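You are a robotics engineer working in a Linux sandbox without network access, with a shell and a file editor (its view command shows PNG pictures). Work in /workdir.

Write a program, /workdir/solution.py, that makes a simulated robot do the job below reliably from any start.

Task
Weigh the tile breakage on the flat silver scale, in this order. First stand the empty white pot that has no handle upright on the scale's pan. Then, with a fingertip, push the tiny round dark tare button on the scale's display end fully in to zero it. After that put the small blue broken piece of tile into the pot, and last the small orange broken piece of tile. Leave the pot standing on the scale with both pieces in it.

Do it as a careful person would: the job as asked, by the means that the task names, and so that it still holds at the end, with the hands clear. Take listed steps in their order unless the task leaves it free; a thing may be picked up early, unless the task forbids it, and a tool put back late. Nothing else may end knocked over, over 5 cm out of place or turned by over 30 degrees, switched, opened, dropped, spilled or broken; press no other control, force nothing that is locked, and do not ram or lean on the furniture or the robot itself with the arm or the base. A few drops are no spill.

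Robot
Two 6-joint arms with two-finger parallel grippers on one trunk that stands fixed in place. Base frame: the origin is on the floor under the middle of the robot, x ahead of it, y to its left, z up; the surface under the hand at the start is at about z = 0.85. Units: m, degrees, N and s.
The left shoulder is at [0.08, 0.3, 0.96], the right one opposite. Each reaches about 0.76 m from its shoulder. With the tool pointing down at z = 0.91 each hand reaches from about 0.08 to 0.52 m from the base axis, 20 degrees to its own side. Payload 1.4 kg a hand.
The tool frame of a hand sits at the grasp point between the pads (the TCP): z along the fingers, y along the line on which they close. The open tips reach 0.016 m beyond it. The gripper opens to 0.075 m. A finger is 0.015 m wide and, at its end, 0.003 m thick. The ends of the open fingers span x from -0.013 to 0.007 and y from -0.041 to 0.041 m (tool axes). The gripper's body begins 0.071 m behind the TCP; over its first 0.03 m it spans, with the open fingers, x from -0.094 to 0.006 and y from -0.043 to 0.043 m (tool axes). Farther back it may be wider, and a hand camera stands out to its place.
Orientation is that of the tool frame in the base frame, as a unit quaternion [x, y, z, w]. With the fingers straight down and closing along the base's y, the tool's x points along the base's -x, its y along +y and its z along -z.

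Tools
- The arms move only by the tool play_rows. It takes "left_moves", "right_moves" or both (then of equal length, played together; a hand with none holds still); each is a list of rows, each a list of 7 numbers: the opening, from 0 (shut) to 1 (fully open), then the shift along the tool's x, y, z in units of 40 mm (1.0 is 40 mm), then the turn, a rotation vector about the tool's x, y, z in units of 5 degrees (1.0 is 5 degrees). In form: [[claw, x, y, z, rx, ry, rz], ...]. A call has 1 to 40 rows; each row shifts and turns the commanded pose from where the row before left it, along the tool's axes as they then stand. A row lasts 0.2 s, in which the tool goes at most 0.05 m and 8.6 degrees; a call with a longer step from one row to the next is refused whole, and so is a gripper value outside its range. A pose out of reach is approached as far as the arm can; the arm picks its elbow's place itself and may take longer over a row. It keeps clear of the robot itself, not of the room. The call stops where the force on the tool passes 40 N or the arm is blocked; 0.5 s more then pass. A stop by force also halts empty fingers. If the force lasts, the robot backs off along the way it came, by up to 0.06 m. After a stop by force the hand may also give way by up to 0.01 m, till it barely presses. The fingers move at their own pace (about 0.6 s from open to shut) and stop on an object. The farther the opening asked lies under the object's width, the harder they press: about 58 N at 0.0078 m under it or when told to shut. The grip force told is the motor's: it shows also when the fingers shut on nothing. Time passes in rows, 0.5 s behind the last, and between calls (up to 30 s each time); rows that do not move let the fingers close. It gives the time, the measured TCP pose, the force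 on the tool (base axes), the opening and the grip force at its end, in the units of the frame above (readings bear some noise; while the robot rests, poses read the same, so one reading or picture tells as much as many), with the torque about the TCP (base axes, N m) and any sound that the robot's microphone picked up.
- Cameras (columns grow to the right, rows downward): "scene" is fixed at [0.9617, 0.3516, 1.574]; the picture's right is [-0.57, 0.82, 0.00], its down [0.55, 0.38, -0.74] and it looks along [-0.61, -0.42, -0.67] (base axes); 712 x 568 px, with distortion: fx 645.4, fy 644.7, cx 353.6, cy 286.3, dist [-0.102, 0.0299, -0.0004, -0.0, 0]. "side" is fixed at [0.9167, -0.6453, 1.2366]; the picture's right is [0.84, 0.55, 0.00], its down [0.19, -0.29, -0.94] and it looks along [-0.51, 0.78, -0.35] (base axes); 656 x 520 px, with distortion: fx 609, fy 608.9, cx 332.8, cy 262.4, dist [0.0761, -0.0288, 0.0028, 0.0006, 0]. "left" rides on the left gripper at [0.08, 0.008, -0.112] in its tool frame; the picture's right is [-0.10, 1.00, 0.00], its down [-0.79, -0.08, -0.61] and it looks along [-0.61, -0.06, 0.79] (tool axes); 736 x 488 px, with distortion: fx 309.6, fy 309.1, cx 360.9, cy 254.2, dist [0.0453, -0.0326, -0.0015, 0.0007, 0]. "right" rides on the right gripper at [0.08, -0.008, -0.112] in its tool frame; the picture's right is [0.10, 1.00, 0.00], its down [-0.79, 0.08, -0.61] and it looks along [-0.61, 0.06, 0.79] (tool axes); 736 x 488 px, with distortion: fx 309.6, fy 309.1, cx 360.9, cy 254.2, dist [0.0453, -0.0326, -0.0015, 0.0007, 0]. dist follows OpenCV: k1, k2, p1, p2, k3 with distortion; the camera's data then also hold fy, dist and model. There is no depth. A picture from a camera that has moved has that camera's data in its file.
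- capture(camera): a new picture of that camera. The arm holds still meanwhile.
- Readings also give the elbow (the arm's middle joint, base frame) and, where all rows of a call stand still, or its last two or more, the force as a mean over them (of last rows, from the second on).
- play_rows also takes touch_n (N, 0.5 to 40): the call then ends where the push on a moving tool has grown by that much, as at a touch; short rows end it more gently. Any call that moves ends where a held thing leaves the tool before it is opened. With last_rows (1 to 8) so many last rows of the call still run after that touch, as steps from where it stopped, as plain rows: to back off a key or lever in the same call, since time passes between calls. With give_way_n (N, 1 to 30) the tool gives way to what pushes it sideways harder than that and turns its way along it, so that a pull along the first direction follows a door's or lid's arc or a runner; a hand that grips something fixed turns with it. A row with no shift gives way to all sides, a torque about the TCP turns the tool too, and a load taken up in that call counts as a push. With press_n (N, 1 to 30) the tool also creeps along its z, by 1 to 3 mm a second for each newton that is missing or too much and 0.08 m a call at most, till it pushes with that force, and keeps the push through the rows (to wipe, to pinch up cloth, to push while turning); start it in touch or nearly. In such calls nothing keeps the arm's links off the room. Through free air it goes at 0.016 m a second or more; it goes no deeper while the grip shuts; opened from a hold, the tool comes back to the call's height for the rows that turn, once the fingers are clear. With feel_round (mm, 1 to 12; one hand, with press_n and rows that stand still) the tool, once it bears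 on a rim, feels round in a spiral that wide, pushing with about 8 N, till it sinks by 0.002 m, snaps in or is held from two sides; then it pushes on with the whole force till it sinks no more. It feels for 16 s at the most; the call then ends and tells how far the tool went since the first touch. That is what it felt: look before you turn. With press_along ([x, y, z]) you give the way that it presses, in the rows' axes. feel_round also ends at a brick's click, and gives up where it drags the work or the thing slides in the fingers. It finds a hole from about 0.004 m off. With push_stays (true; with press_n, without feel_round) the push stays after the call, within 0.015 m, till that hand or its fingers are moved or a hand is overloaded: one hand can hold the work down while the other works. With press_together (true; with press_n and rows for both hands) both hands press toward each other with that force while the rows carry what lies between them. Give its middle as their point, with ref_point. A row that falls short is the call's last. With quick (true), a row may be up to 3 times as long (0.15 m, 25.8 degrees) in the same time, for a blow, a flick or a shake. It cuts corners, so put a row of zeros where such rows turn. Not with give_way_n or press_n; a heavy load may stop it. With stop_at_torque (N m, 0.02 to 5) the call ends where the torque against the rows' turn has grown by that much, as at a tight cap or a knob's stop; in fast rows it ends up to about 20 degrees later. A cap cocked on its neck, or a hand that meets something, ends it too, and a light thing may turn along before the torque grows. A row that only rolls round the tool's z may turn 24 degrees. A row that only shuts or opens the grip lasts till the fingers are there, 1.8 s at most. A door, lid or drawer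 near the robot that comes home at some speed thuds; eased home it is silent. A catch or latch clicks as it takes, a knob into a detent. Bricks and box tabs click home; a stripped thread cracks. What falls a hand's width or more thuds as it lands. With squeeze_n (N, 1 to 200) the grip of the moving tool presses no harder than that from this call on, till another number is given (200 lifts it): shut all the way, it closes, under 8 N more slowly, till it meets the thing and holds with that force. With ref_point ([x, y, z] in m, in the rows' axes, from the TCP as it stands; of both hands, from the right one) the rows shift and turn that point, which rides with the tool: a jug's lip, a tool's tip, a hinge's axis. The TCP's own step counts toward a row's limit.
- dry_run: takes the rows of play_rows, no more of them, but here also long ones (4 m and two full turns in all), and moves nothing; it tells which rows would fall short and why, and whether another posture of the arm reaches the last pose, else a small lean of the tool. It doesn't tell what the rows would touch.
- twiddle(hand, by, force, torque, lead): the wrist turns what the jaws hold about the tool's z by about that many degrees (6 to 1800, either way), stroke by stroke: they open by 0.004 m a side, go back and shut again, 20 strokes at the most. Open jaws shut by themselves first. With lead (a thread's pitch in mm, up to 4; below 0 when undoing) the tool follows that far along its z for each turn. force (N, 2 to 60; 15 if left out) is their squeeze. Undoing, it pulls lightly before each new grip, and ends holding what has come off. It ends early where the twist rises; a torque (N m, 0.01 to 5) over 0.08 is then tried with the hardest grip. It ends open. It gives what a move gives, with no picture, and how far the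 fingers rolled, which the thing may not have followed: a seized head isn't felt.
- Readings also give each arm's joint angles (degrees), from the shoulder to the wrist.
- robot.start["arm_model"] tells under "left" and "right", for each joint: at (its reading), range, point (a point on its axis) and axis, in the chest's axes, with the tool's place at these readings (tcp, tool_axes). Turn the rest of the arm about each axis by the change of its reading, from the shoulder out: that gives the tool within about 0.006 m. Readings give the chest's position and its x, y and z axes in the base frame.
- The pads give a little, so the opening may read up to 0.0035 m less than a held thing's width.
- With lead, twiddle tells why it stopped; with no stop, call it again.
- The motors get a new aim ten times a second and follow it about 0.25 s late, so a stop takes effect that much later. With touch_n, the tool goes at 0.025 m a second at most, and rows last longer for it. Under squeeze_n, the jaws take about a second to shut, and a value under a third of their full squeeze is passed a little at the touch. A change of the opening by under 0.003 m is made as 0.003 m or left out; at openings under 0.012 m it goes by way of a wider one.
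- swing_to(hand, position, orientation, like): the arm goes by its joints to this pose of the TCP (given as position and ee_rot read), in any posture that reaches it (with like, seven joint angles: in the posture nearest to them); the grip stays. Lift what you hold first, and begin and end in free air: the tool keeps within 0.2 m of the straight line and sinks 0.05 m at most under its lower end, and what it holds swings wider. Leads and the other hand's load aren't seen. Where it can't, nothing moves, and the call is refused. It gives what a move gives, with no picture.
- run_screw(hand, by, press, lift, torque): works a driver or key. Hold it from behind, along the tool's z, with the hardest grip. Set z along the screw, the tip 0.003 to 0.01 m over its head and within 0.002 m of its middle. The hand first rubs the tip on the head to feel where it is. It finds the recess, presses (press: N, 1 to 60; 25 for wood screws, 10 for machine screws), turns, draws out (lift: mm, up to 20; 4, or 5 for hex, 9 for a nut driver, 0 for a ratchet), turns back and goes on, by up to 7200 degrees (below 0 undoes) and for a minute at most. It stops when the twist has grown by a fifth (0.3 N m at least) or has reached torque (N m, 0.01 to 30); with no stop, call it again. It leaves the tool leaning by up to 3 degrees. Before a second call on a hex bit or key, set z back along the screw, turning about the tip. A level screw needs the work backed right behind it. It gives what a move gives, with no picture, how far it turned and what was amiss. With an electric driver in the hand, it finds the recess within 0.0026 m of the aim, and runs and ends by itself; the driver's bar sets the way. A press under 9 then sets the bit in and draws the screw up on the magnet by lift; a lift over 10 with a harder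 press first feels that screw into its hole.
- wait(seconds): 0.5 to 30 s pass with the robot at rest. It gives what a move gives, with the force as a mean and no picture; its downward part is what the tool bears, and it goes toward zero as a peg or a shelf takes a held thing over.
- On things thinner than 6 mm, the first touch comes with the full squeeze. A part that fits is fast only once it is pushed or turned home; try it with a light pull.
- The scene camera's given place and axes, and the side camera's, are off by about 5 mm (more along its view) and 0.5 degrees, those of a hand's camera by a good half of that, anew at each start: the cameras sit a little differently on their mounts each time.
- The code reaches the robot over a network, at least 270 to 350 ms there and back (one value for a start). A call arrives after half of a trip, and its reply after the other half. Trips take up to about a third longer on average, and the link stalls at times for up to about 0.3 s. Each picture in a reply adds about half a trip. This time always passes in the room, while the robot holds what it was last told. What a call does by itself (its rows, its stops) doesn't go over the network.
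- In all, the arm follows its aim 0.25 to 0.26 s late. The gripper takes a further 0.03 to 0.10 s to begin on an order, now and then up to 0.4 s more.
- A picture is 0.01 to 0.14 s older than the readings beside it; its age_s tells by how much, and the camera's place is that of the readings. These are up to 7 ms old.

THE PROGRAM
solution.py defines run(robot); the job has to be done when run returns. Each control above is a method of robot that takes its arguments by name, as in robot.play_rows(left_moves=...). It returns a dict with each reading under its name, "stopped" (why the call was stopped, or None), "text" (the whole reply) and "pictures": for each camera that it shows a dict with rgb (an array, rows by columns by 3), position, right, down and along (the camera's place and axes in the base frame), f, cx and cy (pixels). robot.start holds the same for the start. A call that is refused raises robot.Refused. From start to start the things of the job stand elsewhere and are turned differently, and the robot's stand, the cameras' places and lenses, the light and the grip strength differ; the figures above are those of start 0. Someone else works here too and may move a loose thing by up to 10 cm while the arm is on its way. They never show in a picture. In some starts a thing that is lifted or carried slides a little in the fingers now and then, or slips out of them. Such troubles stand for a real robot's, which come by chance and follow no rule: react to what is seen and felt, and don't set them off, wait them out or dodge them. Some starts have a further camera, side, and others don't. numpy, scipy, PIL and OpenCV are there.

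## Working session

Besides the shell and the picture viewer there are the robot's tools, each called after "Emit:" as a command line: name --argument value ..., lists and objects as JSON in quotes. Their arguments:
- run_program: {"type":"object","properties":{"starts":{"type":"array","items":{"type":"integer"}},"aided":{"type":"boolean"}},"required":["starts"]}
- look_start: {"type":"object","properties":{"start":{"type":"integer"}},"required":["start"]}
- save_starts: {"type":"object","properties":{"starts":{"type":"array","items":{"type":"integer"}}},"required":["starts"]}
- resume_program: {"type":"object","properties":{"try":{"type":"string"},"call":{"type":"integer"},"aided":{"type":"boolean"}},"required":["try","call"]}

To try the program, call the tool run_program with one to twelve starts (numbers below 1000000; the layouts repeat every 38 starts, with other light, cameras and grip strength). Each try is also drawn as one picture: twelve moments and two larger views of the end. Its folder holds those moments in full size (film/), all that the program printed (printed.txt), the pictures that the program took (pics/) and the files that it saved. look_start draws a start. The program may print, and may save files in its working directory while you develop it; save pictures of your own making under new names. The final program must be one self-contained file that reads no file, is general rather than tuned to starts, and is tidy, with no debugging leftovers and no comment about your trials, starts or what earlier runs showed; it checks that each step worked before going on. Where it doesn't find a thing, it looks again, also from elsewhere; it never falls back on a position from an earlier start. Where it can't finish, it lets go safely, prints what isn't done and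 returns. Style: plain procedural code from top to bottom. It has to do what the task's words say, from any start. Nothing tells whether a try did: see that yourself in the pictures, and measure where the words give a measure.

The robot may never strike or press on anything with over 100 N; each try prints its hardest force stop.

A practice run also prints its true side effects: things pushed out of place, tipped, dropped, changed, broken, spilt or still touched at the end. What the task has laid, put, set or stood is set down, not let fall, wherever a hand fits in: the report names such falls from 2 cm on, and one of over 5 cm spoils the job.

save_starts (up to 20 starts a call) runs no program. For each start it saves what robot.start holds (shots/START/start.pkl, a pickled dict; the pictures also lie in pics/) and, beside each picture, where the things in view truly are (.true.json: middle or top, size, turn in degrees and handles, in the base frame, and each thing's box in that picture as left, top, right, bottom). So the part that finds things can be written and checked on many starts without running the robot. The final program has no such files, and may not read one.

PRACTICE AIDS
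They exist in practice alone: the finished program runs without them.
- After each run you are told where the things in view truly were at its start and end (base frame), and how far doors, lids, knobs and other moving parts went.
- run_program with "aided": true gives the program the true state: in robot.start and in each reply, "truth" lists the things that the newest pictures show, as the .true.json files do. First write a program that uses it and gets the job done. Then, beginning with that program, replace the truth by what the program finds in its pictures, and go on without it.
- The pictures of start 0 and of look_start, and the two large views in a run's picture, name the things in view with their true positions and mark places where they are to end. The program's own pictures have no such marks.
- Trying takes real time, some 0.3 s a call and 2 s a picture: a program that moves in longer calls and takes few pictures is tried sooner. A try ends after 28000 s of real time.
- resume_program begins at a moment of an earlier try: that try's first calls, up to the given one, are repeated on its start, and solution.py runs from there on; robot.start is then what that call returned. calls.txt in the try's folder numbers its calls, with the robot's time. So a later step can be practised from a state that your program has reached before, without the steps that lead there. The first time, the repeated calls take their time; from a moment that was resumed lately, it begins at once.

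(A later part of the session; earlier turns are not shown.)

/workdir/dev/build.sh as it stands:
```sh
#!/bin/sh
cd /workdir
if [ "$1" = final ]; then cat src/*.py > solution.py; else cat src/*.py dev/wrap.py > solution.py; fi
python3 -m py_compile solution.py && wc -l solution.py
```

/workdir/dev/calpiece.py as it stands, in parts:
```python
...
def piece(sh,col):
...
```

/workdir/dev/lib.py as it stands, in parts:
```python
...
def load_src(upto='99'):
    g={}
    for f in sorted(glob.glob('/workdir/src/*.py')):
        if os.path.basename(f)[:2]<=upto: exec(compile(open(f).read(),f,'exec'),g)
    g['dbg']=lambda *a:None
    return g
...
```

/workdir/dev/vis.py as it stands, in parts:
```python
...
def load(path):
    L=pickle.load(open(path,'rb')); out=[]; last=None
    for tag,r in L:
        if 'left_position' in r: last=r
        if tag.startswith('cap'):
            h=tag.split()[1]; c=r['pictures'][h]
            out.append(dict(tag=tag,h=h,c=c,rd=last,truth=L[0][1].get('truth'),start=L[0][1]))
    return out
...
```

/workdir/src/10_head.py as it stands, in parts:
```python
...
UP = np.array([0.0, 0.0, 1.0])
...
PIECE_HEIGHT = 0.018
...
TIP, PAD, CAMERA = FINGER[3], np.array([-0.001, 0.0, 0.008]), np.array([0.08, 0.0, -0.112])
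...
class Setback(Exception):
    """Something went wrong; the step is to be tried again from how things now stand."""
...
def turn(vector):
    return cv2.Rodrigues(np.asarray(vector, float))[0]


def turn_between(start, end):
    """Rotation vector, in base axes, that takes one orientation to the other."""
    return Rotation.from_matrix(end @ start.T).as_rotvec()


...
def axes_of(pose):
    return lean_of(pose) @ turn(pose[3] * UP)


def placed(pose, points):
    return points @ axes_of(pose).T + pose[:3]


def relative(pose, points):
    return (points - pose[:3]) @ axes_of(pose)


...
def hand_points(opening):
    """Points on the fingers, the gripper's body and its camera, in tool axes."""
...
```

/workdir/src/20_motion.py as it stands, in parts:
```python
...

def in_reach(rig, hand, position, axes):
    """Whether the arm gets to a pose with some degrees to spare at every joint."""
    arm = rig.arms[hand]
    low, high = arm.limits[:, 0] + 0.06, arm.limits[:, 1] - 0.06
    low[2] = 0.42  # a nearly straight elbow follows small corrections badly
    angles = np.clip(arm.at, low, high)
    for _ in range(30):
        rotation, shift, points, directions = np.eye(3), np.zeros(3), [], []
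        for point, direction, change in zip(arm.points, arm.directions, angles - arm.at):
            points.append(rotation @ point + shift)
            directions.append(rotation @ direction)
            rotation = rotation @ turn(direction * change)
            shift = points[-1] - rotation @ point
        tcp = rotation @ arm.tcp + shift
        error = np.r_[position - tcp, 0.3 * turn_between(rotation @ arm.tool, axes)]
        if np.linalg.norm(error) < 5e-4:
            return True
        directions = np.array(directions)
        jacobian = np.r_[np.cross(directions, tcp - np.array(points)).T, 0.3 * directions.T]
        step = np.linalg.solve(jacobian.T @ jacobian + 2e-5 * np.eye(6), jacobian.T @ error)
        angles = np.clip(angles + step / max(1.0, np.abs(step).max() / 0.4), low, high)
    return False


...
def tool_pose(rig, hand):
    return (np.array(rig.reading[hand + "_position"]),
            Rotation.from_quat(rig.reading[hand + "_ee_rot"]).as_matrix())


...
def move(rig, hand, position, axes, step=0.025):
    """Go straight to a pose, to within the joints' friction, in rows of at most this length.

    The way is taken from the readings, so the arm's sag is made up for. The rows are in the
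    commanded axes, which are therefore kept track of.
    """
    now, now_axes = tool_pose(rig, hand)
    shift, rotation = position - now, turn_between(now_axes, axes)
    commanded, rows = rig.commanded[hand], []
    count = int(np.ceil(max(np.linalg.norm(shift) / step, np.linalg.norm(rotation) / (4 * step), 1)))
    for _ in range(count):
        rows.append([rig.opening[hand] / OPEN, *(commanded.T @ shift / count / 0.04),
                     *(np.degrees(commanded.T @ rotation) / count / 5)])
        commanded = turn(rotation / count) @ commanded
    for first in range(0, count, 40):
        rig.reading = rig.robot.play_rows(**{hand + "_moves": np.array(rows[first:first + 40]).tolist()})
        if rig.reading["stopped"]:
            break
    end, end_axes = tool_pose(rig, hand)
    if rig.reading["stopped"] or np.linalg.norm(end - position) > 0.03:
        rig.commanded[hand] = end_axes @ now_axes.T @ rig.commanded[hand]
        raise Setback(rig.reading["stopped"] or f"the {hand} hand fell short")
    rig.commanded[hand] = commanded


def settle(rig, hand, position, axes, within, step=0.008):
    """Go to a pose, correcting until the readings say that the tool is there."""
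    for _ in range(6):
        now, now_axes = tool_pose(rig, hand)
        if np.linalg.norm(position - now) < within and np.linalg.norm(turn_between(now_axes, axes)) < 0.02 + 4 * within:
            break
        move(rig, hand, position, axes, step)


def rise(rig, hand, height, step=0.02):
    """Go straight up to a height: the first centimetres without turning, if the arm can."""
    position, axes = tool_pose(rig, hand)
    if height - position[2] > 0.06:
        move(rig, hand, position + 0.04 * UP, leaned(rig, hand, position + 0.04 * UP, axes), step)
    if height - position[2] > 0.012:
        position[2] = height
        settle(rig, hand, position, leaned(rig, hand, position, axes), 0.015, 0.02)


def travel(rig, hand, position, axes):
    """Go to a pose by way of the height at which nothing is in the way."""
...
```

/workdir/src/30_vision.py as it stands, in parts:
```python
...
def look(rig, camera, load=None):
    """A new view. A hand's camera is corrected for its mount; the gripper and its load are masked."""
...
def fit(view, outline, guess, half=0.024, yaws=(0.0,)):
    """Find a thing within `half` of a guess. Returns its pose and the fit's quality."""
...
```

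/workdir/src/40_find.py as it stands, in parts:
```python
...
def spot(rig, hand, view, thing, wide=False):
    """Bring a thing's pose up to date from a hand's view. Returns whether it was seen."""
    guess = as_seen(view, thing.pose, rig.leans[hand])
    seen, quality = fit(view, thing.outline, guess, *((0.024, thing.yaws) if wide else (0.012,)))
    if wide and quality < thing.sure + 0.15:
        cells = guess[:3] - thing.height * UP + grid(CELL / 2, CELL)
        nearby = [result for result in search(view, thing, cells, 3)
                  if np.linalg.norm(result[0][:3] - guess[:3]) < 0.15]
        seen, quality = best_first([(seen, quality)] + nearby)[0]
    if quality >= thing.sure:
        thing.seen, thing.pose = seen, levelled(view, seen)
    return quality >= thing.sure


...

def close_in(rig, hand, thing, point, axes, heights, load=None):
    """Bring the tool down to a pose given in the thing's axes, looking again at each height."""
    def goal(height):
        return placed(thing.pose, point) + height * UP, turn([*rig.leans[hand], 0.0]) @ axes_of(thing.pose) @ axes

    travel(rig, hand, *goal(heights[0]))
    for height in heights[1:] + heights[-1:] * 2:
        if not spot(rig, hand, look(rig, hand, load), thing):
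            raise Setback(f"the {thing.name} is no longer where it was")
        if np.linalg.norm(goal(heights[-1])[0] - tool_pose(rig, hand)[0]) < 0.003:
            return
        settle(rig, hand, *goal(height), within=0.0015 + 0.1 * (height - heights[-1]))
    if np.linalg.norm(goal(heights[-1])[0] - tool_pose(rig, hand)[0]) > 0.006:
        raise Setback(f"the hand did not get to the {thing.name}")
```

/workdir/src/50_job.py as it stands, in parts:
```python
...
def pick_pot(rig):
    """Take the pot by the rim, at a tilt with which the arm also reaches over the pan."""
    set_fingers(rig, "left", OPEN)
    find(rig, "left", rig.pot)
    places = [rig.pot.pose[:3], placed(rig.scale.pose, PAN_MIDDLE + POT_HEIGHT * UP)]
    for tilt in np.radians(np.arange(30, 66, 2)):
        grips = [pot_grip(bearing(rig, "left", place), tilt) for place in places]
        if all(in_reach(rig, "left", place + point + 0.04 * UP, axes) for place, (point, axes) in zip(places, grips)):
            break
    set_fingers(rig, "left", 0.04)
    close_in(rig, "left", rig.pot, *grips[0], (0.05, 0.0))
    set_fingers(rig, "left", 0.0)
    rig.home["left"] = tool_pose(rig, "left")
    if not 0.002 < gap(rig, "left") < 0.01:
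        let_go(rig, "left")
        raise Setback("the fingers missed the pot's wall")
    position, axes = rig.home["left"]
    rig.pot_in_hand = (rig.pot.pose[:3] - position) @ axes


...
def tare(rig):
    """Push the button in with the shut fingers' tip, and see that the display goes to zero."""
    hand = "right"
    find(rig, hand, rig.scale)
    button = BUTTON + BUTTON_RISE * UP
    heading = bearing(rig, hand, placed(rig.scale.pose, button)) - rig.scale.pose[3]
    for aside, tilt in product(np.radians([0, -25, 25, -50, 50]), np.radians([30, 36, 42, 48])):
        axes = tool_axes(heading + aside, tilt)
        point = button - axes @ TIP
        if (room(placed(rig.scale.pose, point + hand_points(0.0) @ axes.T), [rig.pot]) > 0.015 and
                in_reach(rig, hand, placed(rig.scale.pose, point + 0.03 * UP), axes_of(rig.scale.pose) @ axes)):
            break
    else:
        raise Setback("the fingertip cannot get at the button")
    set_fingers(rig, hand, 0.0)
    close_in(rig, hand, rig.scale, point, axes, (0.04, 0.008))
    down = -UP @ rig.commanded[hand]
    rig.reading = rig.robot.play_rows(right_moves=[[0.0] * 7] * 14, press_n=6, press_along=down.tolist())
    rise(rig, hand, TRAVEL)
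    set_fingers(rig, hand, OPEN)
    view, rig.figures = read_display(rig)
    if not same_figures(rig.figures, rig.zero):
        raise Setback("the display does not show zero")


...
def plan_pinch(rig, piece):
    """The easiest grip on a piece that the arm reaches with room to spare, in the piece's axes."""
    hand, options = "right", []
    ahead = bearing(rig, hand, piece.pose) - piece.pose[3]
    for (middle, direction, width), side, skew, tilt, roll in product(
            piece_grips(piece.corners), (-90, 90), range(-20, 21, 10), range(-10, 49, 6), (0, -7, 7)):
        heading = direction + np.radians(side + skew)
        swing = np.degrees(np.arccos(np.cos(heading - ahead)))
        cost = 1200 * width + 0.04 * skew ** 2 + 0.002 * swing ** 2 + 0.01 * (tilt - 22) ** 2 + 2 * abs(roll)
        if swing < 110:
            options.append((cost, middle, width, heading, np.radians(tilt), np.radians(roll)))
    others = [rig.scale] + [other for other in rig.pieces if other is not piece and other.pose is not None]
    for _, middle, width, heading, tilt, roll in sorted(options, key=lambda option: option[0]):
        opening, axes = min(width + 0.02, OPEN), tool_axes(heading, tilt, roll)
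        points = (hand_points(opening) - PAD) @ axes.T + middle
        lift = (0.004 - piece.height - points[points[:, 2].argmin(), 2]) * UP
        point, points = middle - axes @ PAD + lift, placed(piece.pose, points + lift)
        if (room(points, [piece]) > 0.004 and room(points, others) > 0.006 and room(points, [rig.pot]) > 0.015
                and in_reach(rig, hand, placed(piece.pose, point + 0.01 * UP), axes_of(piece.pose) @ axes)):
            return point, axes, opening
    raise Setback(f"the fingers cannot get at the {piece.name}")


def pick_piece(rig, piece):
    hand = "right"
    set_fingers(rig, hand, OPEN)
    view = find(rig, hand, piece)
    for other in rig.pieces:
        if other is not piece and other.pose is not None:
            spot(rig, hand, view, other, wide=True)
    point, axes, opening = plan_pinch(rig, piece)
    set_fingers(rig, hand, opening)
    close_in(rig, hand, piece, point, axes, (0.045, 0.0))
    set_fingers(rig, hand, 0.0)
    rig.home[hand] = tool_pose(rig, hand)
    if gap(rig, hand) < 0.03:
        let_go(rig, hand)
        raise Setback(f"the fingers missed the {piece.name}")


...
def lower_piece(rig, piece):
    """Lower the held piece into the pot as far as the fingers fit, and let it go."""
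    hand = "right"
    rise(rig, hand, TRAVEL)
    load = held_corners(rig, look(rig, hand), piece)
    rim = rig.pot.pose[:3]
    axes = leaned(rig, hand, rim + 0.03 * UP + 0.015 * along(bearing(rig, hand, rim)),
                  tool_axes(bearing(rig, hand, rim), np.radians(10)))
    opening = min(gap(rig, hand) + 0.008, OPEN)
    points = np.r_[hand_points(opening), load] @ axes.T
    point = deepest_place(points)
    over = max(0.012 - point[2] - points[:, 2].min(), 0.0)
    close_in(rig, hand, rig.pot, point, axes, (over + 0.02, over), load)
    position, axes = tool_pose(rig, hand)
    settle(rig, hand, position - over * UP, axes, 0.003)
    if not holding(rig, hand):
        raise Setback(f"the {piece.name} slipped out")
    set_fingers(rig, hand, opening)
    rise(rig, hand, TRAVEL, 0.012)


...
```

```bash
cd /workdir; python3 dev/lag.py 008_start3 right | head -22; python3 dev/lag.py 008_start7 left | head -34; python3 dev/ov.py 008_start3 57 64 113 120
```

```text
3 dq_cmd  -0.0  -1.9  -6.6   8.5   0.0   0.0 | lag   0.0   0.4   0.9  -0.4  -0.1  -0.0 | elbow  88 dp [-3.  0. -5.] 0
4 dq_cmd  -0.0  -9.1 -18.6  14.9  -0.1  -0.0 | lag   0.0   0.9   0.5  -0.3  -0.1   0.0 | elbow  69 dp [ 2.  0. -7.] 0
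6 dq_cmd -34.8 -20.0  22.2  -5.3   0.5   0.2 | lag  -0.3   0.5  -0.1  -0.1   0.1  -0.4 | elbow  90 dp [ 0. -3. -2.] 0
9 dq_cmd  63.3  16.6 -16.3  -4.8  -0.1   0.6 | lag  -0.4  -0.8   1.0  -0.4   0.0  -0.1 | elbow  75 dp [-1. -3. -0.] 0
40 dq_cmd   0.0  -0.0   0.0  -0.0   0.0   0.0 | lag  -0.3  -0.6   0.6  -0.2  -0.1  -0.2 | elbow  75 dp [-1. -2.  1.] 0
41 dq_cmd  -1.7   9.9  -9.9 -10.2  -0.3  -0.2 | lag   0.2  -0.6   0.2   0.2   0.0  -0.1 | elbow  64 dp [-2. -0.  3.] 0
42 dq_cmd  -0.4  -1.2  30.9 -29.8  -0.2  -0.0 | lag   0.0  -0.8  -0.0   0.1   0.1   0.0 | elbow  95 dp [ 0. -0.  6.] 0
44 dq_cmd  -0.6   1.2   5.5  -6.3   0.1   0.3 | lag   0.1  -0.7   0.0   0.1   0.1  -0.1 | elbow 101 dp [-0.  0.  5.] 0
PRESS
46 dq_cmd   0.0   0.0   0.0  -0.0   0.0   0.0 | lag   0.1  -0.1   1.6  -2.4   0.1  -0.1 | elbow 102 dp [ 0.  1. -5.] 0
47 dq_cmd  -0.0  -2.3  -6.3   8.5  -0.0  -0.0 | lag   0.0   1.5   4.4  -4.9   0.1  -0.1 | elbow  99 dp [ -4.  -1. -30.] 0
48 dq_cmd  -0.0   3.5 -38.7  33.2  -0.0   0.0 | lag  -0.1  -3.7  10.3  -7.4  -0.1  -0.3 | elbow  66 dp [ -2.  -1. -20.] 0
49 dq_cmd  -0.0  -0.0   0.0   0.0   0.0  -0.0 | lag   0.0  -3.5   9.9  -7.0  -0.0  -0.1 | elbow  66 dp [ -2.  -1. -20.] 0
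50 dq_cmd   2.1  -4.1   4.7  12.1   0.4  -0.5 | lag  -0.1  -1.9   8.0  -6.5  -0.2  -0.0 | elbow  68 dp [  2.   1. -22.] 0
52 dq_cmd -23.0 -12.6  15.3  -2.9   0.2  -0.0 | lag  -0.5  -1.4   7.1  -5.5   0.0  -0.2 | elbow  83 dp [  0.  -3. -23.] 0
54 dq_cmd  -0.0   0.0  -0.0   0.0   0.0  -0.0 | lag  -0.5  -1.5   7.3  -5.5   0.0  -0.5 | elbow  83 dp [ -0.  -4. -23.] 0
55 dq_cmd   4.9  20.8 -27.6  12.6  19.7  87.4 | lag  -0.3  -3.9  10.7  -7.3  -0.5  -0.4 | elbow  59 dp [ -2.  -1. -19.] 0
56 dq_cmd  -0.6   6.2  23.4 -17.3  -0.4  -0.4 | lag  -0.2  -1.0   5.2  -5.1  -0.1  -0.3 | elbow  77 dp [ -2.  -1. -16.] 0
58 dq_cmd  -1.3   0.6   9.0  -9.9  -0.3  -2.3 | lag   0.2  -0.0   3.5  -4.6   0.1   0.2 | elbow  84 dp [  1.   1. -15.] 0
59 dq_cmd  -0.4  -0.3   0.7  -0.2  -0.3  -0.5 | lag   0.4   0.2   2.8  -4.5   0.1   0.1 | elbow  84 dp [  4.   3. -13.] 0
60 dq_cmd  -0.2  -0.3   0.8  -0.2   0.1   0.1 | lag   0.5   0.4   2.1  -4.5  -0.2   0.0 | elbow  84 dp [  7.   5. -12.] 0
61 dq_cmd  -0.1  -0.2   0.7  -0.1   0.3   0.1 | lag   0.4   0.3   1.9  -4.8  -0.7  -0.0 | elbow  85 dp [  9.   7. -10.] 0
1 dq_cmd   0.0  -1.8  -6.6   8.4   0.1   0.1 | lag  -0.0   0.5   0.5  -0.1  -0.1  -0.1 | elbow  87 dp [-2.  0. -5.] 0
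2 dq_cmd   0.0  -9.4 -17.9  14.3   0.1   0.0 | lag  -0.2   0.6   0.6  -0.5  -0.2  -0.2 | elbow  70 dp [ 2.  1. -6.] 0
5 dq_cmd -34.6 -19.5  21.5  -4.4  -0.3   0.3 | lag   0.5   0.3  -0.4   0.4   0.3   0.3 | elbow  90 dp [ 1. -1. -0.] 0
11 dq_cmd  49.4  17.2 -16.8  -5.3  -0.5  -0.3 | lag  -0.1  -0.5   0.7  -0.4   0.3   0.4 | elbow  74 dp [-1.  2. -0.] 0
13 dq_cmd   0.0   0.0  -0.0   0.0   0.0   0.0 | lag  -0.1  -0.4   0.6  -0.3   0.0   0.3 | elbow  74 dp [-1.  1. -0.] 0
14 dq_cmd  -8.5  -3.4  17.3 -44.6 -10.4  -2.1 | lag   0.4   0.5  -0.2   0.5   0.7  -0.1 | elbow  91 dp [-0. -1. -4.] 0
15 dq_cmd  -0.6  -0.5   9.6  -9.9  -0.7   0.3 | lag   0.1   0.8  -0.8   0.6   0.2  -0.4 | elbow 100 dp [ 2. -0. -3.] 0
17 dq_cmd   0.0   0.0   0.0   0.0   0.0   0.0 | lag   0.1   0.8  -0.8   0.6   0.2  -0.4 | elbow 100 dp [ 2. -0. -3.] 0
18 dq_cmd  -0.0  -0.2  -8.7   8.9  -0.0  -0.0 | lag   0.1   0.6   0.8  -0.6   0.2  -0.4 | elbow  92 dp [ 1. -0. -8.] 0
19 dq_cmd   9.9   4.0 -19.8  47.1  11.4   2.0 | lag  -0.1  -0.2   0.2  -0.2  -0.1  -0.1 | elbow  72 dp [ 0.  0. -0.] 0
21 dq_cmd  11.5  -1.1   3.2  -1.2   0.2  -0.0 | lag  -0.3   0.8  -0.6   0.2  -0.1   0.1 | elbow  74 dp [ 3.  0. -2.] 0
23 dq_cmd   0.0   0.0  -0.0   0.0   0.0   0.0 | lag  -0.4   0.4  -0.2  -0.0  -0.1  -0.1 | elbow  75 dp [ 2.  2. -2.] 0
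24 dq_cmd  -9.2  -4.8  19.0 -45.9 -10.8  -2.1 | lag   0.0   0.3  -0.7   1.0   0.2  -0.4 | elbow  93 dp [-1.  1. -0.] 0
25 dq_cmd  -0.4   0.6   8.8  -9.7  -0.4   0.3 | lag   0.2  -0.4  -0.6   0.6   0.2  -0.2 | elbow 102 dp [-0. -1.  5.] 0
27 dq_cmd  -0.4   2.7   8.2 -10.0  -0.1  -0.3 | lag   0.2  -0.3  -0.8   0.7   0.2  -0.1 | elbow 110 dp [ 1. -1.  6.] 0
28 dq_cmd   0.1  -0.2   0.3  -0.1  -0.1  -0.1 | lag   0.1  -0.3  -0.6   0.5   0.4  -0.0 | elbow 111 dp [ 1. -0.  4.] 0
29 dq_cmd   0.1  -0.0  -0.4   0.5  -0.1  -0.2 | lag   0.1  -0.2  -0.2   0.1   0.3   0.0 | elbow 111 dp [ 1. -0.  3.] 0
30 dq_cmd   0.1  -0.1  -0.3   0.3   0.1   0.1 | lag   0.0  -0.1   0.0  -0.2   0.3  -0.1 | elbow 111 dp [1. 0. 1.] 0
31 dq_cmd   0.0  -0.1  -0.3   0.3   0.1   0.1 | lag  -0.0  -0.1   0.3  -0.4   0.2  -0.1 | elbow 111 dp [ 0.  0. -0.] 0
32 dq_cmd   0.0  -0.0  -0.3   0.3   0.1   0.1 | lag  -0.1  -0.1   0.5  -0.3   0.1  -0.2 | elbow 111 dp [-0.  1. -2.] 0
34 dq_cmd   0.1  -0.5  -0.1   0.3   0.1   0.1 | lag  -0.2   0.4   0.1  -0.0  -0.1  -0.2 | elbow 110 dp [ 1.  1. -3.] 0
35 dq_cmd   0.2  -0.4   0.4  -0.4   0.1   0.0 | lag  -0.3   0.8  -0.4   0.3  -0.1  -0.2 | elbow 110 dp [ 2.  1. -5.] 0
36 dq_cmd   0.1  -0.5   0.6  -0.5   0.1   0.1 | lag  -0.3   0.6  -0.7   0.5  -0.2  -0.3 | elbow 110 dp [ 2.  1. -2.] 0
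37 dq_cmd   0.0   0.3   0.1  -0.1   0.0   0.1 | lag  -0.2   0.4  -0.5   0.4  -0.2  -0.4 | elbow 111 dp [ 1.  1. -1.] 0
39 dq_cmd   0.0   0.0  -0.0  -0.0   0.0   0.0 | lag  -0.1   0.3  -0.2   0.2  -0.2  -0.1 | elbow 111 dp [ 1.  0. -2.] 0
40 dq_cmd  -0.0  -1.9  -7.8   9.7  -0.0  -0.0 | lag  -0.1   1.0   1.2  -0.2  -0.0  -0.1 | elbow 105 dp [ -2.   2. -16.] 0
41 dq_cmd  -0.0  -0.6  -1.4   0.5  -0.3  -0.0 | lag  -0.1   1.1   0.9   0.3   0.3  -0.4 | elbow 103 dp [ -2.   2. -16.] 0
42 dq_cmd  13.0  42.0 -61.8  19.1   2.2   2.0 | lag  -0.1  -0.0   0.0   0.7   0.4  -0.3 | elbow  40 dp [-0.  3. -3.] 0
44 dq_cmd   1.2  -0.5   3.3  -2.8   1.0   0.7 | lag  -0.2   1.0  -0.1   1.2   0.1  -0.6 | elbow  43 dp [ -1.   3. -13.] 0
45 dq_cmd  -0.0  -0.6  -0.5   0.1   0.2   0.3 | lag  -0.1   1.4   0.1   1.1  -0.0  -0.7 | elbow  43 dp [ -1.   3. -19.] 0
46 dq_cmd   0.0  -0.5   0.1  -0.2   0.1   0.0 | lag  -0.1   1.5  -0.1   1.2  -0.1  -0.7 | elbow  43 dp [ -0.   3. -19.] 0
48 dq_cmd  -0.1  -0.7   4.3  -3.5  -0.1  -0.1 | lag  -0.1   1.1  -0.0   1.1   0.1  -0.6 | elbow  47 dp [ -1.   3. -15.] 0
49 dq_cmd  -0.0   0.5  -0.2   0.2  -0.0  -0.1 | lag  -0.2   0.5   0.4   0.9   0.1  -0.5 | elbow  48 dp [ -1.   4. -11.] 0
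50 dq_cmd   0.1   0.7  -0.6   0.3   0.0  -0.1 | lag  -0.2  -0.1   1.1   0.4   0.1  -0.3 | elbow  48 dp [-2.  4. -9.] 0
```

View /workdir/dev/m1.png

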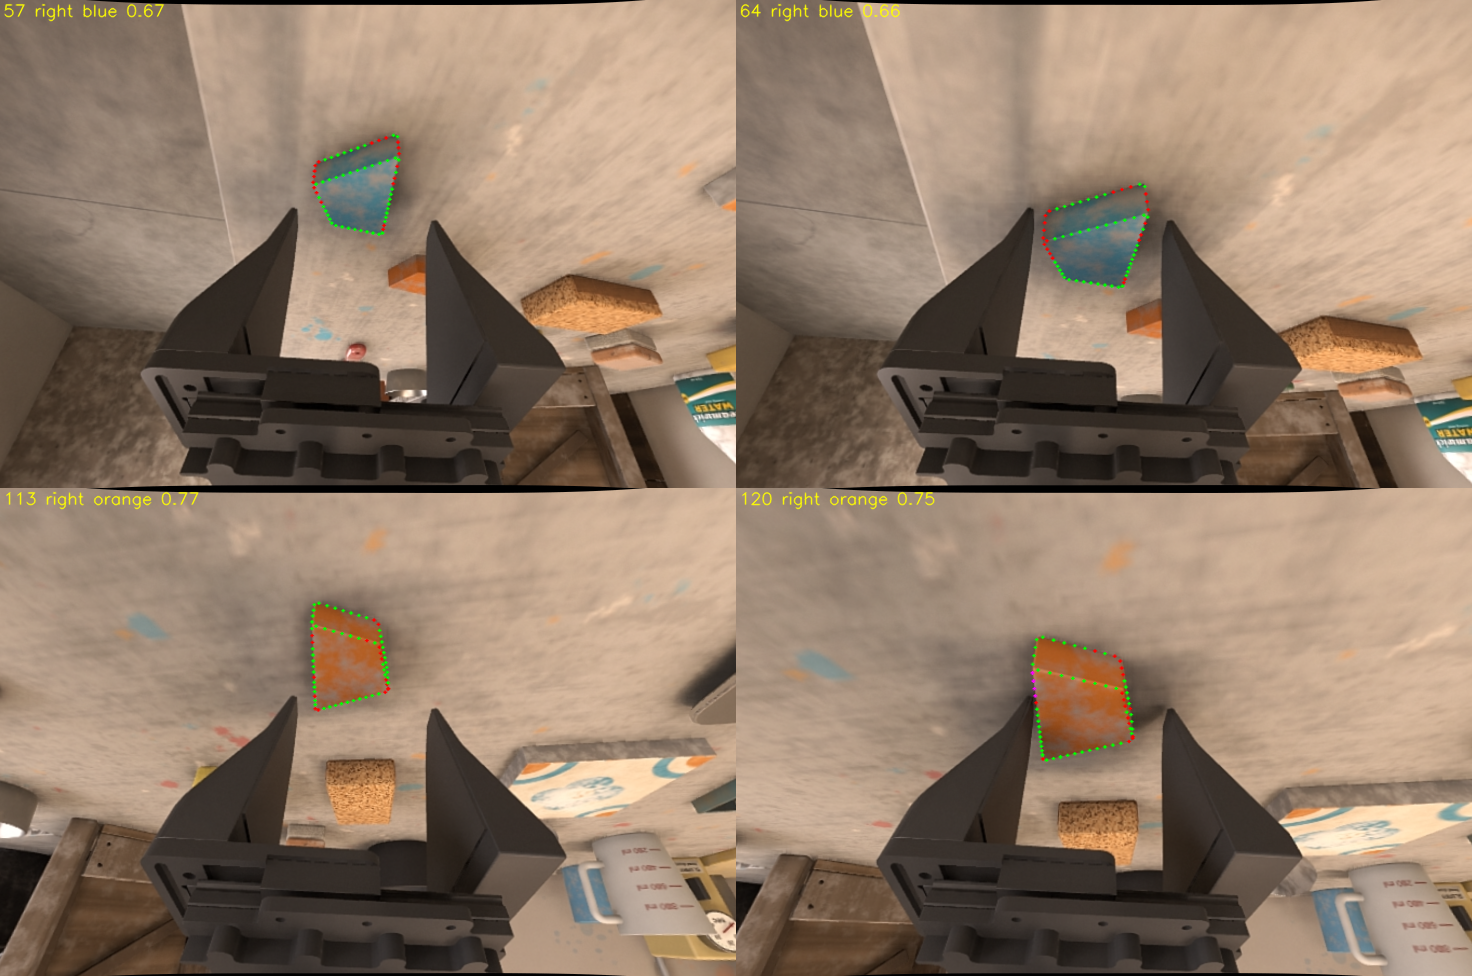

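```bash
cd /workdir; sed -n 31,62p runs/008_start3/notes.txt | cut -c1-160
```

```text
[51] fit spot scale q 0.79 moved [0.9, 6.7, -3.0] yaw 1.2 lean [0.9, -0.6]
[51] same_figures True 0.9929 std 0.2616 0.2414
[53] fit spot blue q 0.77 moved [18.4, -1.1, -5.2] yaw 3.6 lean [-1.8, -2.2]
[53] fit spot orange q 0.79 moved [13.1, 12.3, 2.8] yaw 2.8 lean [-0.7, -2.9]
[53] plan_pinch open 0.0638 tilt 20 roll 0 dir -90
[57] fit spot blue q 0.67 moved [-2.1, -10.3, 4.8] yaw 0.9 lean [-0.3, 0.4]
[64] fit spot blue q 0.66 moved [-0.4, -2.0, 0.0] yaw -0.6 lean [-0.8, 1.2]
[71] fit spot blue q 0.65 moved [-1.2, -1.0, 0.1] yaw 0.1 lean [-0.7, 1.4]
[77] close_in blue piece tilt 19
[78] set_fingers right 0.0 0.0428
[83] fit held_corners blue q 0.68 moved [-4.8, -5.2, -3.1] yaw 0.8 lean [-0.9, 0.4]
[83] deepest_place [-0.016, -0.01, 0.0076] lowest -0.0204
[84] close_in SETBACK the right hand fell short
[85] fit held_corners blue q 0.70 moved [-5.5, -5.0, -1.3] yaw -0.5 lean [-0.7, 0.8]
[85] deepest_place [-0.016, -0.008, 0.0076] lowest -0.0187
[88] fit spot pot q 0.56 moved [-0.9, -18.1, 11.3] yaw -0.0 lean [-0.5, 0.8]
[95] fit spot pot q 0.89 moved [9.3, 2.3, -9.3] yaw -0.0 lean [-1.5, -2.1]
[98] fit spot pot q 0.87 moved [1.8, -2.2, -0.2] yaw -0.0 lean [-1.4, -2.2]
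[98] close_in pot tilt 41
[106] fit spot scale q 0.79 moved [0.7, -0.4, -1.3] yaw -0.1 lean [1.0, -0.5]
[106] same_figures False 0.209 std 0.2875 0.2616
[106] fit spot pot q 0.93 moved [-7.3, 10.2, -1.2] yaw 0.0 lean [0.0, -1.1]
[106] pot_is_on_pan True [-0.0015, 0.0017, 0.0044]
[109] fit spot orange q 0.77 moved [0.3, -15.7, 8.1] yaw 1.0 lean [0.8, -3.0]
[109] plan_pinch open 0.0638 tilt 20 roll 0 dir 90
[113] fit spot orange q 0.77 moved [6.2, -0.3, 2.5] yaw 0.0 lean [-1.1, -1.1]
[120] fit spot orange q 0.75 moved [9.3, -5.7, 0.9] yaw 0.3 lean [-1.2, -3.5]
[126] fit spot orange q 0.71 moved [-14.3, 1.7, 1.6] yaw -0.4 lean [-0.8, 0.9]
[131] close_in orange piece tilt 21
[132] set_fingers right 0.0 0.043
[136] fit held_corners orange q 0.70 moved [6.3, 1.4, 0.6] yaw 0.2 lean [-0.5, -1.7]
[136] deepest_place [-0.004, -0.002, -0.0047] lowest -0.0321
```

```bash
cd /workdir; cat > dev/clear.py <<'E'
import sys; sys.path.insert(0,'/workdir/dev')
from lib import *
G=load_src(); globals().update(G)
for run in sys.argv[1:]:
    L=pickle.load(open(f'/workdir/runs/{run}/log.pkl','rb')); F=pickle.load(open(f'/workdir/runs/{run}/fits.pkl','rb'))
    for k,who,nm,g,p,q,pos,ax in F:
        if who!='spot' or nm not in('blue','orange'): continue
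        r=[x[2] for x in L[:k+1] if 'right_position' in x[2]][-1]
        t=np.array(r['right_position']); A=Rotation.from_quat(r['right_ee_rot']).as_matrix()
        if t[2]>0.95: continue
        pts=hand_points(r['right_finger_gap'])@A.T+t; loc=relative(p,pts); n=len(pts)
        tips=relative(p,np.array([TIP+[0,r['right_finger_gap']/2,0],TIP-[0,r['right_finger_gap']/2,0]])@A.T+t)
        print(run[4:],k,nm,'q %.2f'%q,'z %.4f'%t[2],'tip clear',np.round((tips[:,2]+PIECE_HEIGHT)*1000,1),'piece top read %.4f'%p[2],'lean',np.round(np.degrees(p[4:]),1),'dist %.3f'%np.linalg.norm(p[:3]-pos))
E
python3 dev/clear.py 008_start2 008_start3 008_start4 008_start5 008_start7 008_start9 008_start10
```

```text
start2 58 blue q 0.69 z 0.9170 tip clear [54.  53.4] piece top read 0.8646 lean [-0.1  1.2] dist 0.183
start2 64 blue q 0.75 z 0.8670 tip clear [4.9 3.9] piece top read 0.8640 lean [-0.4  0.4] dist 0.151
start2 68 blue q 0.73 z 0.8669 tip clear [4.5 3.7] piece top read 0.8642 lean [-0.6  0.6] dist 0.151
start2 93 orange q 0.69 z 0.9133 tip clear [48.6 49.3] piece top read 0.8659 lean [ 0.  -0.3] dist 0.181
start2 96 orange q 0.77 z 0.8680 tip clear [5.1 3.7] piece top read 0.8652 lean [ 0.4 -0.5] dist 0.154
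start3 57 blue q 0.67 z 0.9101 tip clear [48.3 46.4] piece top read 0.8644 lean [-0.3  0.4] dist 0.182
start3 64 blue q 0.66 z 0.8680 tip clear [7.3 3.9] piece top read 0.8641 lean [-0.8  1.2] dist 0.152
start3 71 blue q 0.65 z 0.8673 tip clear [6.6 3.7] piece top read 0.8639 lean [-0.7  1.4] dist 0.151
start3 113 orange q 0.77 z 0.9165 tip clear [51.8 49.6] piece top read 0.8677 lean [-1.1 -1.1] dist 0.178
start3 120 orange q 0.75 z 0.8692 tip clear [4.5 2.4] piece top read 0.8682 lean [-1.2 -3.5] dist 0.138
start3 126 orange q 0.71 z 0.8699 tip clear [3.6 1.6] piece top read 0.8690 lean [-0.8  0.9] dist 0.126
start4 59 blue q 0.70 z 0.9095 tip clear [48.6 49. ] piece top read 0.8623 lean [0.8 1.8] dist 0.167
start4 61 blue q 0.69 z 0.8650 tip clear [3.4 3.4] piece top read 0.8632 lean [0.4 1.7] dist 0.133
start4 89 orange q 0.73 z 0.9127 tip clear [48.4 50.4] piece top read 0.8659 lean [1.2 1. ] dist 0.156
start4 94 orange q 0.73 z 0.8672 tip clear [2.9 3.1] piece top read 0.8665 lean [1.4 0.8] dist 0.137
start5 53 blue q 0.75 z 0.9110 tip clear [45.  44.3] piece top read 0.8678 lean [-0.5 -0.2] dist 0.157
start5 55 blue q 0.75 z 0.8700 tip clear [6.5 5.5] piece top read 0.8655 lean [0.9 0.1] dist 0.133
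start5 93 orange q 0.68 z 0.9201 tip clear [53.4 52.2] piece top read 0.8689 lean [0.6 0.7] dist 0.164
start5 99 orange q 0.76 z 0.8701 tip clear [4.5 4.7] piece top read 0.8671 lean [ 1.2 -0.3] dist 0.132
start7 79 blue q 0.64 z 0.9109 tip clear [48.3 47.8] piece top read 0.8648 lean [-1.2 -1.7] dist 0.182
start7 86 blue q 0.61 z 0.8683 tip clear [6.3 4.8] piece top read 0.8645 lean [-0.7 -0.6] dist 0.154
start7 93 blue q 0.65 z 0.8678 tip clear [5.9 4.1] piece top read 0.8645 lean [-0.7 -0.3] dist 0.153
start7 130 orange q 0.70 z 0.9127 tip clear [47.5 46.6] piece top read 0.8678 lean [-1.6 -2.3] dist 0.153
start7 136 orange q 0.70 z 0.8707 tip clear [5.3 2.8] piece top read 0.8688 lean [-2.2 -1.3] dist 0.136
start7 140 orange q 0.71 z 0.8706 tip clear [5.2 3.4] piece top read 0.8684 lean [-2.  -1.3] dist 0.139
start9 56 blue q 0.73 z 0.9135 tip clear [50.5 51.7] piece top read 0.8639 lean [-1.  0.] dist 0.176
start9 59 blue q 0.69 z 0.8668 tip clear [5.  5.1] piece top read 0.8633 lean [-1.5  0.8] dist 0.145
start9 85 orange q 0.69 z 0.9151 tip clear [52.4 50.7] piece top read 0.8650 lean [0.6 0.5] dist 0.179
start9 87 orange q 0.78 z 0.8669 tip clear [3.8 3.2] piece top read 0.8649 lean [-0.3  0.3] dist 0.156
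start10 60 blue q 0.71 z 0.9142 tip clear [49.9 49.2] piece top read 0.8663 lean [ 2.3 -1.2] dist 0.168
start10 66 blue q 0.67 z 0.8692 tip clear [3.9 2. ] piece top read 0.8677 lean [ 0.  -0.4] dist 0.134
start10 72 blue q 0.72 z 0.8696 tip clear [4.4 2.6] piece top read 0.8676 lean [ 0.5 -0.3] dist 0.134
start10 93 orange q 0.71 z 0.9176 tip clear [52.4 52.4] piece top read 0.8669 lean [ 0.  -1.4] dist 0.176
start10 96 orange q 0.71 z 0.8682 tip clear [3.3 2.9] piece top read 0.8666 lean [ 0.7 -0.5] dist 0.143
```

```bash
cd /workdir; python3 - <<'E'
import re
def sub(f,a,b):
    s=open(f).read(); assert s.count(a)==1,(f,a,s.count(a)); open(f,'w').write(s.replace(a,b))
f='src/20_motion.py'
sub(f,'''def in_reach(rig, hand, position, axes):
    """Whether the arm gets to a pose with some degrees to spare at every joint."""''','''def in_reach(rig, hand, position, axes, bend=0.65):
    """Whether the arm gets to a pose with some degrees to spare at every joint."""''')
sub(f,"low[2] = 0.42  #","low[2] = bend  #")
sub(f,"np.linalg.norm(end - position) > 0.03:","np.linalg.norm(end - position) > 0.06:")
sub(f,'''    """Go to a pose, correcting until the readings say that the tool is there."""
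    for _ in range(6):
        now, now_axes = tool_pose(rig, hand)
        if np.linalg.norm(position - now) < within and np.linalg.norm(turn_between(now_axes, axes)) < 0.02 + 4 * within:
            break
        move(rig, hand, position, axes, step)
''','''    """Go to a pose, correcting by the readings. A descent goes in stages, so as not to overshoot."""
    for _ in range(4):
        now, now_axes = tool_pose(rig, hand)
        angle = np.linalg.norm(turn_between(now_axes, axes))
        if np.linalg.norm(position - now) < within and angle < 0.02 + 4 * within:
            break
        move(rig, hand, position + 0.4 * max(now[2] - position[2] - 0.008, 0) * UP, axes, step)
''')
f='src/40_find.py'
s=open(f).read(); i=s.index('def close_in')
s=s[:i]+'''def close_in(rig, hand, thing, point, axes, heights, within, load=None):
    """Bring the tool down to a pose given in the thing's axes, looking again at each height.

    The joints' friction swallows small corrections, so after a miss the hand backs off and
    comes down anew.
    """
    def goal(height):
        return (placed(thing.pose, point) + height * UP,
                turn([*rig.leans[hand], 0.0]) @ axes_of(thing.pose) @ axes)

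    travel(rig, hand, *goal(heights[0]))
    for attempt in range(4):
        for height in heights:
            settle(rig, hand, *goal(height), within=0.0025 + 0.25 * (height - heights[-1]))
            if not spot(rig, hand, look(rig, hand, load), thing):
                raise Setback(f"the {thing.name} is no longer where it was")
        if np.linalg.norm(goal(heights[-1])[0] - tool_pose(rig, hand)[0]) < within + 0.001 * attempt:
            return
        heights = (heights[-1] + 0.025, heights[-1])
    raise Setback(f"the hand did not get to the {thing.name}")

'''
open(f,'w').write(s)
sub(f,'''    seen, quality = fit(view, thing.outline, guess, *((0.024, thing.yaws) if wide else (0.012,)))
    if wide''','''    seen, quality = fit(view, thing.outline, guess, 0.024, thing.yaws if wide else (0.0,))
    if wide''')
f='src/50_job.py'
sub(f,"place + point + 0.04 * UP, axes) for","place + point + 0.04 * UP, axes, 0.5) for")
sub(f,'''    close_in(rig, "left", rig.pot, *grips[0], (0.05, 0.0))
''','''    close_in(rig, "left", rig.pot, *grips[0], (0.06, 0.03), 0.008)
    position, axes = tool_pose(rig, "left")
    settle(rig, "left", placed(rig.pot.pose, grips[0][0]), axes, 0.003)
''')
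sub(f,"(0.04, 0.008))","(0.04, 0.01), 0.004)")
sub(f,"lift = (0.004 - piece","lift = (0.0075 - piece")
sub(f,"axes_of(piece.pose) @ axes)):","axes_of(piece.pose) @ axes, 0.5)):")
sub(f,"(0.045, 0.0))","(0.045, 0.0), 0.005)")
sub(f,"(over + 0.02, over), load)","(over + 0.025, over), 0.006, load)")
sub(f,'''    position, axes = tool_pose(rig, hand)
    settle(rig, hand, position - over * UP, axes, 0.003)''','''    settle(rig, hand, placed(rig.pot.pose, point), tool_pose(rig, hand)[1], 0.004)''')
E
cat dev/tplan.py; python3 dev/tplan.py 2>&1 | tail -42 | cut -c1-170
```

```text
import sys; sys.path.insert(0,'/workdir/dev')
from lib import *
G=load_src(); globals().update(G)
print([(np.round(m*1000,1),round(np.degrees(d)),round(w*1000,1)) for m,d,w in piece_grips(PIECE)])
print(np.round(pot_grip(0,np.radians(44))[0],4),np.round(pot_grip(0,np.radians(44))[1],3))
for s in range(38):
    st=pickle.load(open(f'/workdir/shots/{s}/start.pkl','rb')); rig=make_rig(SimpleNamespace(start=st))
    T=truth_of(s); pc=sorted([t for t in T if 'piece' in t['name']],key=lambda t:t['centre'][0])
    sc=[t for t in T if t['name']=='kitchen scale'][0]
    rig.scale.pose=np.r_[sc['centre'][:2],.868,0,0,0]; rig.pot.pose=np.r_[placed(rig.scale.pose,PAN_MIDDLE+0.115*UP),0,0,0]
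    for p,t in zip(rig.pieces,pc): p.pose=np.r_[t['centre'][:2],.868,np.radians(t['yaw']-3),0,0]
    out=[]
    for p in rig.pieces:
        t0=time.time()
        try:
            pt,ax,op=plan_pinch(rig,p); A=axes_of(p.pose)@ax
            hd=np.degrees(np.arctan2(A[1,1],A[0,1])-np.pi/2-bearing(rig,'right',p.pose))
            out.append('op %2.0f tilt %2.0f roll %2.0f dir %4.0f swing %4.0f (%.1fs)'%(op*1000,np.degrees(np.arccos(-ax[2,2])),np.degrees(np.arcsin(ax[2,1])),np.degrees(np.arctan2(ax[1,1],ax[0,1]))%180,(hd+180)%360-180,time.time()-t0))
        except Setback as e: out.append('FAIL %.1fs'%(time.time()-t0))
        p.pose=None
    print(s,' | '.join(out))
[(array([ 6.4, -0.1,  0. ]), -90, np.float64(43.8)), (array([-7.4, -7.8,  0. ]), 28, np.float64(57.7)), (array([  2.5, -12.1,   0. ]), 166, np.float64(63.3))]
[-0.0063  0.0493 -0.008 ] [[-0.719  0.     0.695]
 [-0.047  0.998 -0.049]
 [-0.693 -0.068 -0.718]]
0 op 64 tilt 20 roll  0 dir   90 swing  -31 (0.0s) | op 64 tilt 20 roll  0 dir   90 swing    4 (0.0s)
1 op 64 tilt 20 roll  0 dir   90 swing    7 (0.0s) | op 64 tilt 20 roll  0 dir   90 swing   19 (0.0s)
2 op 64 tilt 20 roll  0 dir   90 swing   -4 (0.0s) | op 64 tilt 20 roll  0 dir   90 swing   71 (0.0s)
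3 op 64 tilt 20 roll  0 dir   90 swing   88 (0.0s) | op 64 tilt 20 roll  0 dir   90 swing  -13 (0.0s)
4 op 64 tilt 20 roll  0 dir   90 swing  -13 (0.0s) | op 64 tilt 44 roll  0 dir   80 swing   48 (0.2s)
5 op 64 tilt 20 roll  0 dir   90 swing   81 (0.0s) | op 64 tilt 20 roll  0 dir   90 swing  -37 (0.0s)
6 op 64 tilt 20 roll  0 dir   90 swing  -52 (0.0s) | op 64 tilt 26 roll  0 dir  100 swing  -68 (0.0s)
7 op 64 tilt 26 roll  0 dir   90 swing   89 (0.0s) | op 64 tilt 38 roll  0 dir   90 swing   19 (0.0s)
8 op 64 tilt 20 roll  0 dir   90 swing   10 (0.0s) | op 64 tilt 32 roll  0 dir   90 swing   45 (0.0s)
9 op 64 tilt 20 roll  0 dir   90 swing  -74 (0.0s) | op 64 tilt 26 roll  0 dir   90 swing  -26 (0.0s)
10 op 64 tilt 20 roll  0 dir   90 swing   31 (0.0s) | op 64 tilt 20 roll  0 dir   90 swing  -74 (0.0s)
11 op 64 tilt 20 roll  0 dir   90 swing  -88 (0.0s) | op 64 tilt 20 roll  0 dir   90 swing    8 (0.0s)
12 op 64 tilt 20 roll  0 dir   90 swing    8 (0.0s) | op 64 tilt 20 roll  0 dir   90 swing   65 (0.0s)
13 op 64 tilt 20 roll  0 dir   90 swing   26 (0.0s) | op 64 tilt 20 roll  0 dir   90 swing   70 (0.0s)
14 op 64 tilt 20 roll  0 dir   90 swing   -9 (0.0s) | op 64 tilt 26 roll  0 dir   90 swing  -59 (0.0s)
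15 op 64 tilt 20 roll  0 dir   90 swing  -12 (0.0s) | op 64 tilt 20 roll  0 dir   90 swing   13 (0.0s)
16 op 64 tilt 20 roll  0 dir   90 swing   68 (0.0s) | op 64 tilt 26 roll  0 dir   90 swing    7 (0.0s)
17 op 64 tilt 20 roll  0 dir   90 swing   45 (0.0s) | op 64 tilt 44 roll  0 dir   90 swing   28 (0.1s)
18 op 64 tilt 20 roll  0 dir   90 swing  -28 (0.0s) | op 64 tilt 26 roll  0 dir   90 swing    2 (0.0s)
19 op 64 tilt 20 roll  0 dir   90 swing   -8 (0.0s) | op 64 tilt 44 roll  0 dir   90 swing  -28 (0.1s)
20 op 64 tilt 20 roll  0 dir   90 swing   49 (0.0s) | op 64 tilt 20 roll  0 dir   90 swing   22 (0.0s)
21 op 64 tilt 20 roll  0 dir   90 swing   62 (0.0s) | op 64 tilt 20 roll  0 dir   90 swing   83 (0.0s)
22 op 64 tilt 20 roll  0 dir   90 swing   86 (0.0s) | op 64 tilt 20 roll  0 dir   90 swing  -24 (0.0s)
23 op 75 tilt 20 roll  0 dir   28 swing   23 (0.1s) | op 75 tilt 38 roll  0 dir   28 swing   47 (0.3s)
24 op 64 tilt 20 roll  0 dir   90 swing  -26 (0.0s) | op 64 tilt 26 roll  0 dir   90 swing  -16 (0.0s)
25 op 64 tilt 20 roll  0 dir   90 swing   74 (0.0s) | op 64 tilt 26 roll  0 dir   90 swing  -27 (0.0s)
26 op 64 tilt 20 roll  0 dir   90 swing   15 (0.0s) | op 64 tilt 26 roll  0 dir   90 swing  -15 (0.0s)
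27 op 64 tilt 20 roll  0 dir   90 swing   12 (0.0s) | op 64 tilt 20 roll  0 dir   90 swing   39 (0.0s)
28 op 64 tilt 20 roll  0 dir   90 swing   -4 (0.0s) | op 64 tilt 20 roll  0 dir   90 swing  -25 (0.0s)
29 op 64 tilt 20 roll  0 dir   90 swing   52 (0.0s) | op 64 tilt 44 roll  0 dir  100 swing  -67 (0.1s)
30 op 64 tilt 20 roll  0 dir   90 swing  -15 (0.0s) | op 64 tilt 20 roll  0 dir   90 swing   82 (0.0s)
31 op 64 tilt 20 roll  0 dir   90 swing   22 (0.0s) | op 64 tilt 38 roll  0 dir  100 swing  -62 (0.1s)
32 op 64 tilt 20 roll  0 dir   90 swing    1 (0.0s) | op 64 tilt 38 roll  0 dir  100 swing  -50 (0.1s)
33 op 64 tilt 20 roll  0 dir   90 swing   43 (0.0s) | op 64 tilt 26 roll  0 dir   90 swing   -4 (0.0s)
34 op 64 tilt 20 roll  0 dir   90 swing   85 (0.0s) | op 64 tilt 20 roll  0 dir   90 swing   85 (0.0s)
35 op 64 tilt 20 roll  0 dir   90 swing   -4 (0.0s) | op 64 tilt 32 roll  0 dir   90 swing   43 (0.0s)
36 op 64 tilt 20 roll  0 dir   90 swing   63 (0.0s) | op 64 tilt 26 roll  0 dir   90 swing   20 (0.0s)
37 op 64 tilt 20 roll  0 dir   90 swing  -75 (0.0s) | op 64 tilt 20 roll  0 dir   90 swing  -31 (0.0s)
```

```bash
cd /workdir; dev/build.sh
```

```text
948 solution.py
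```

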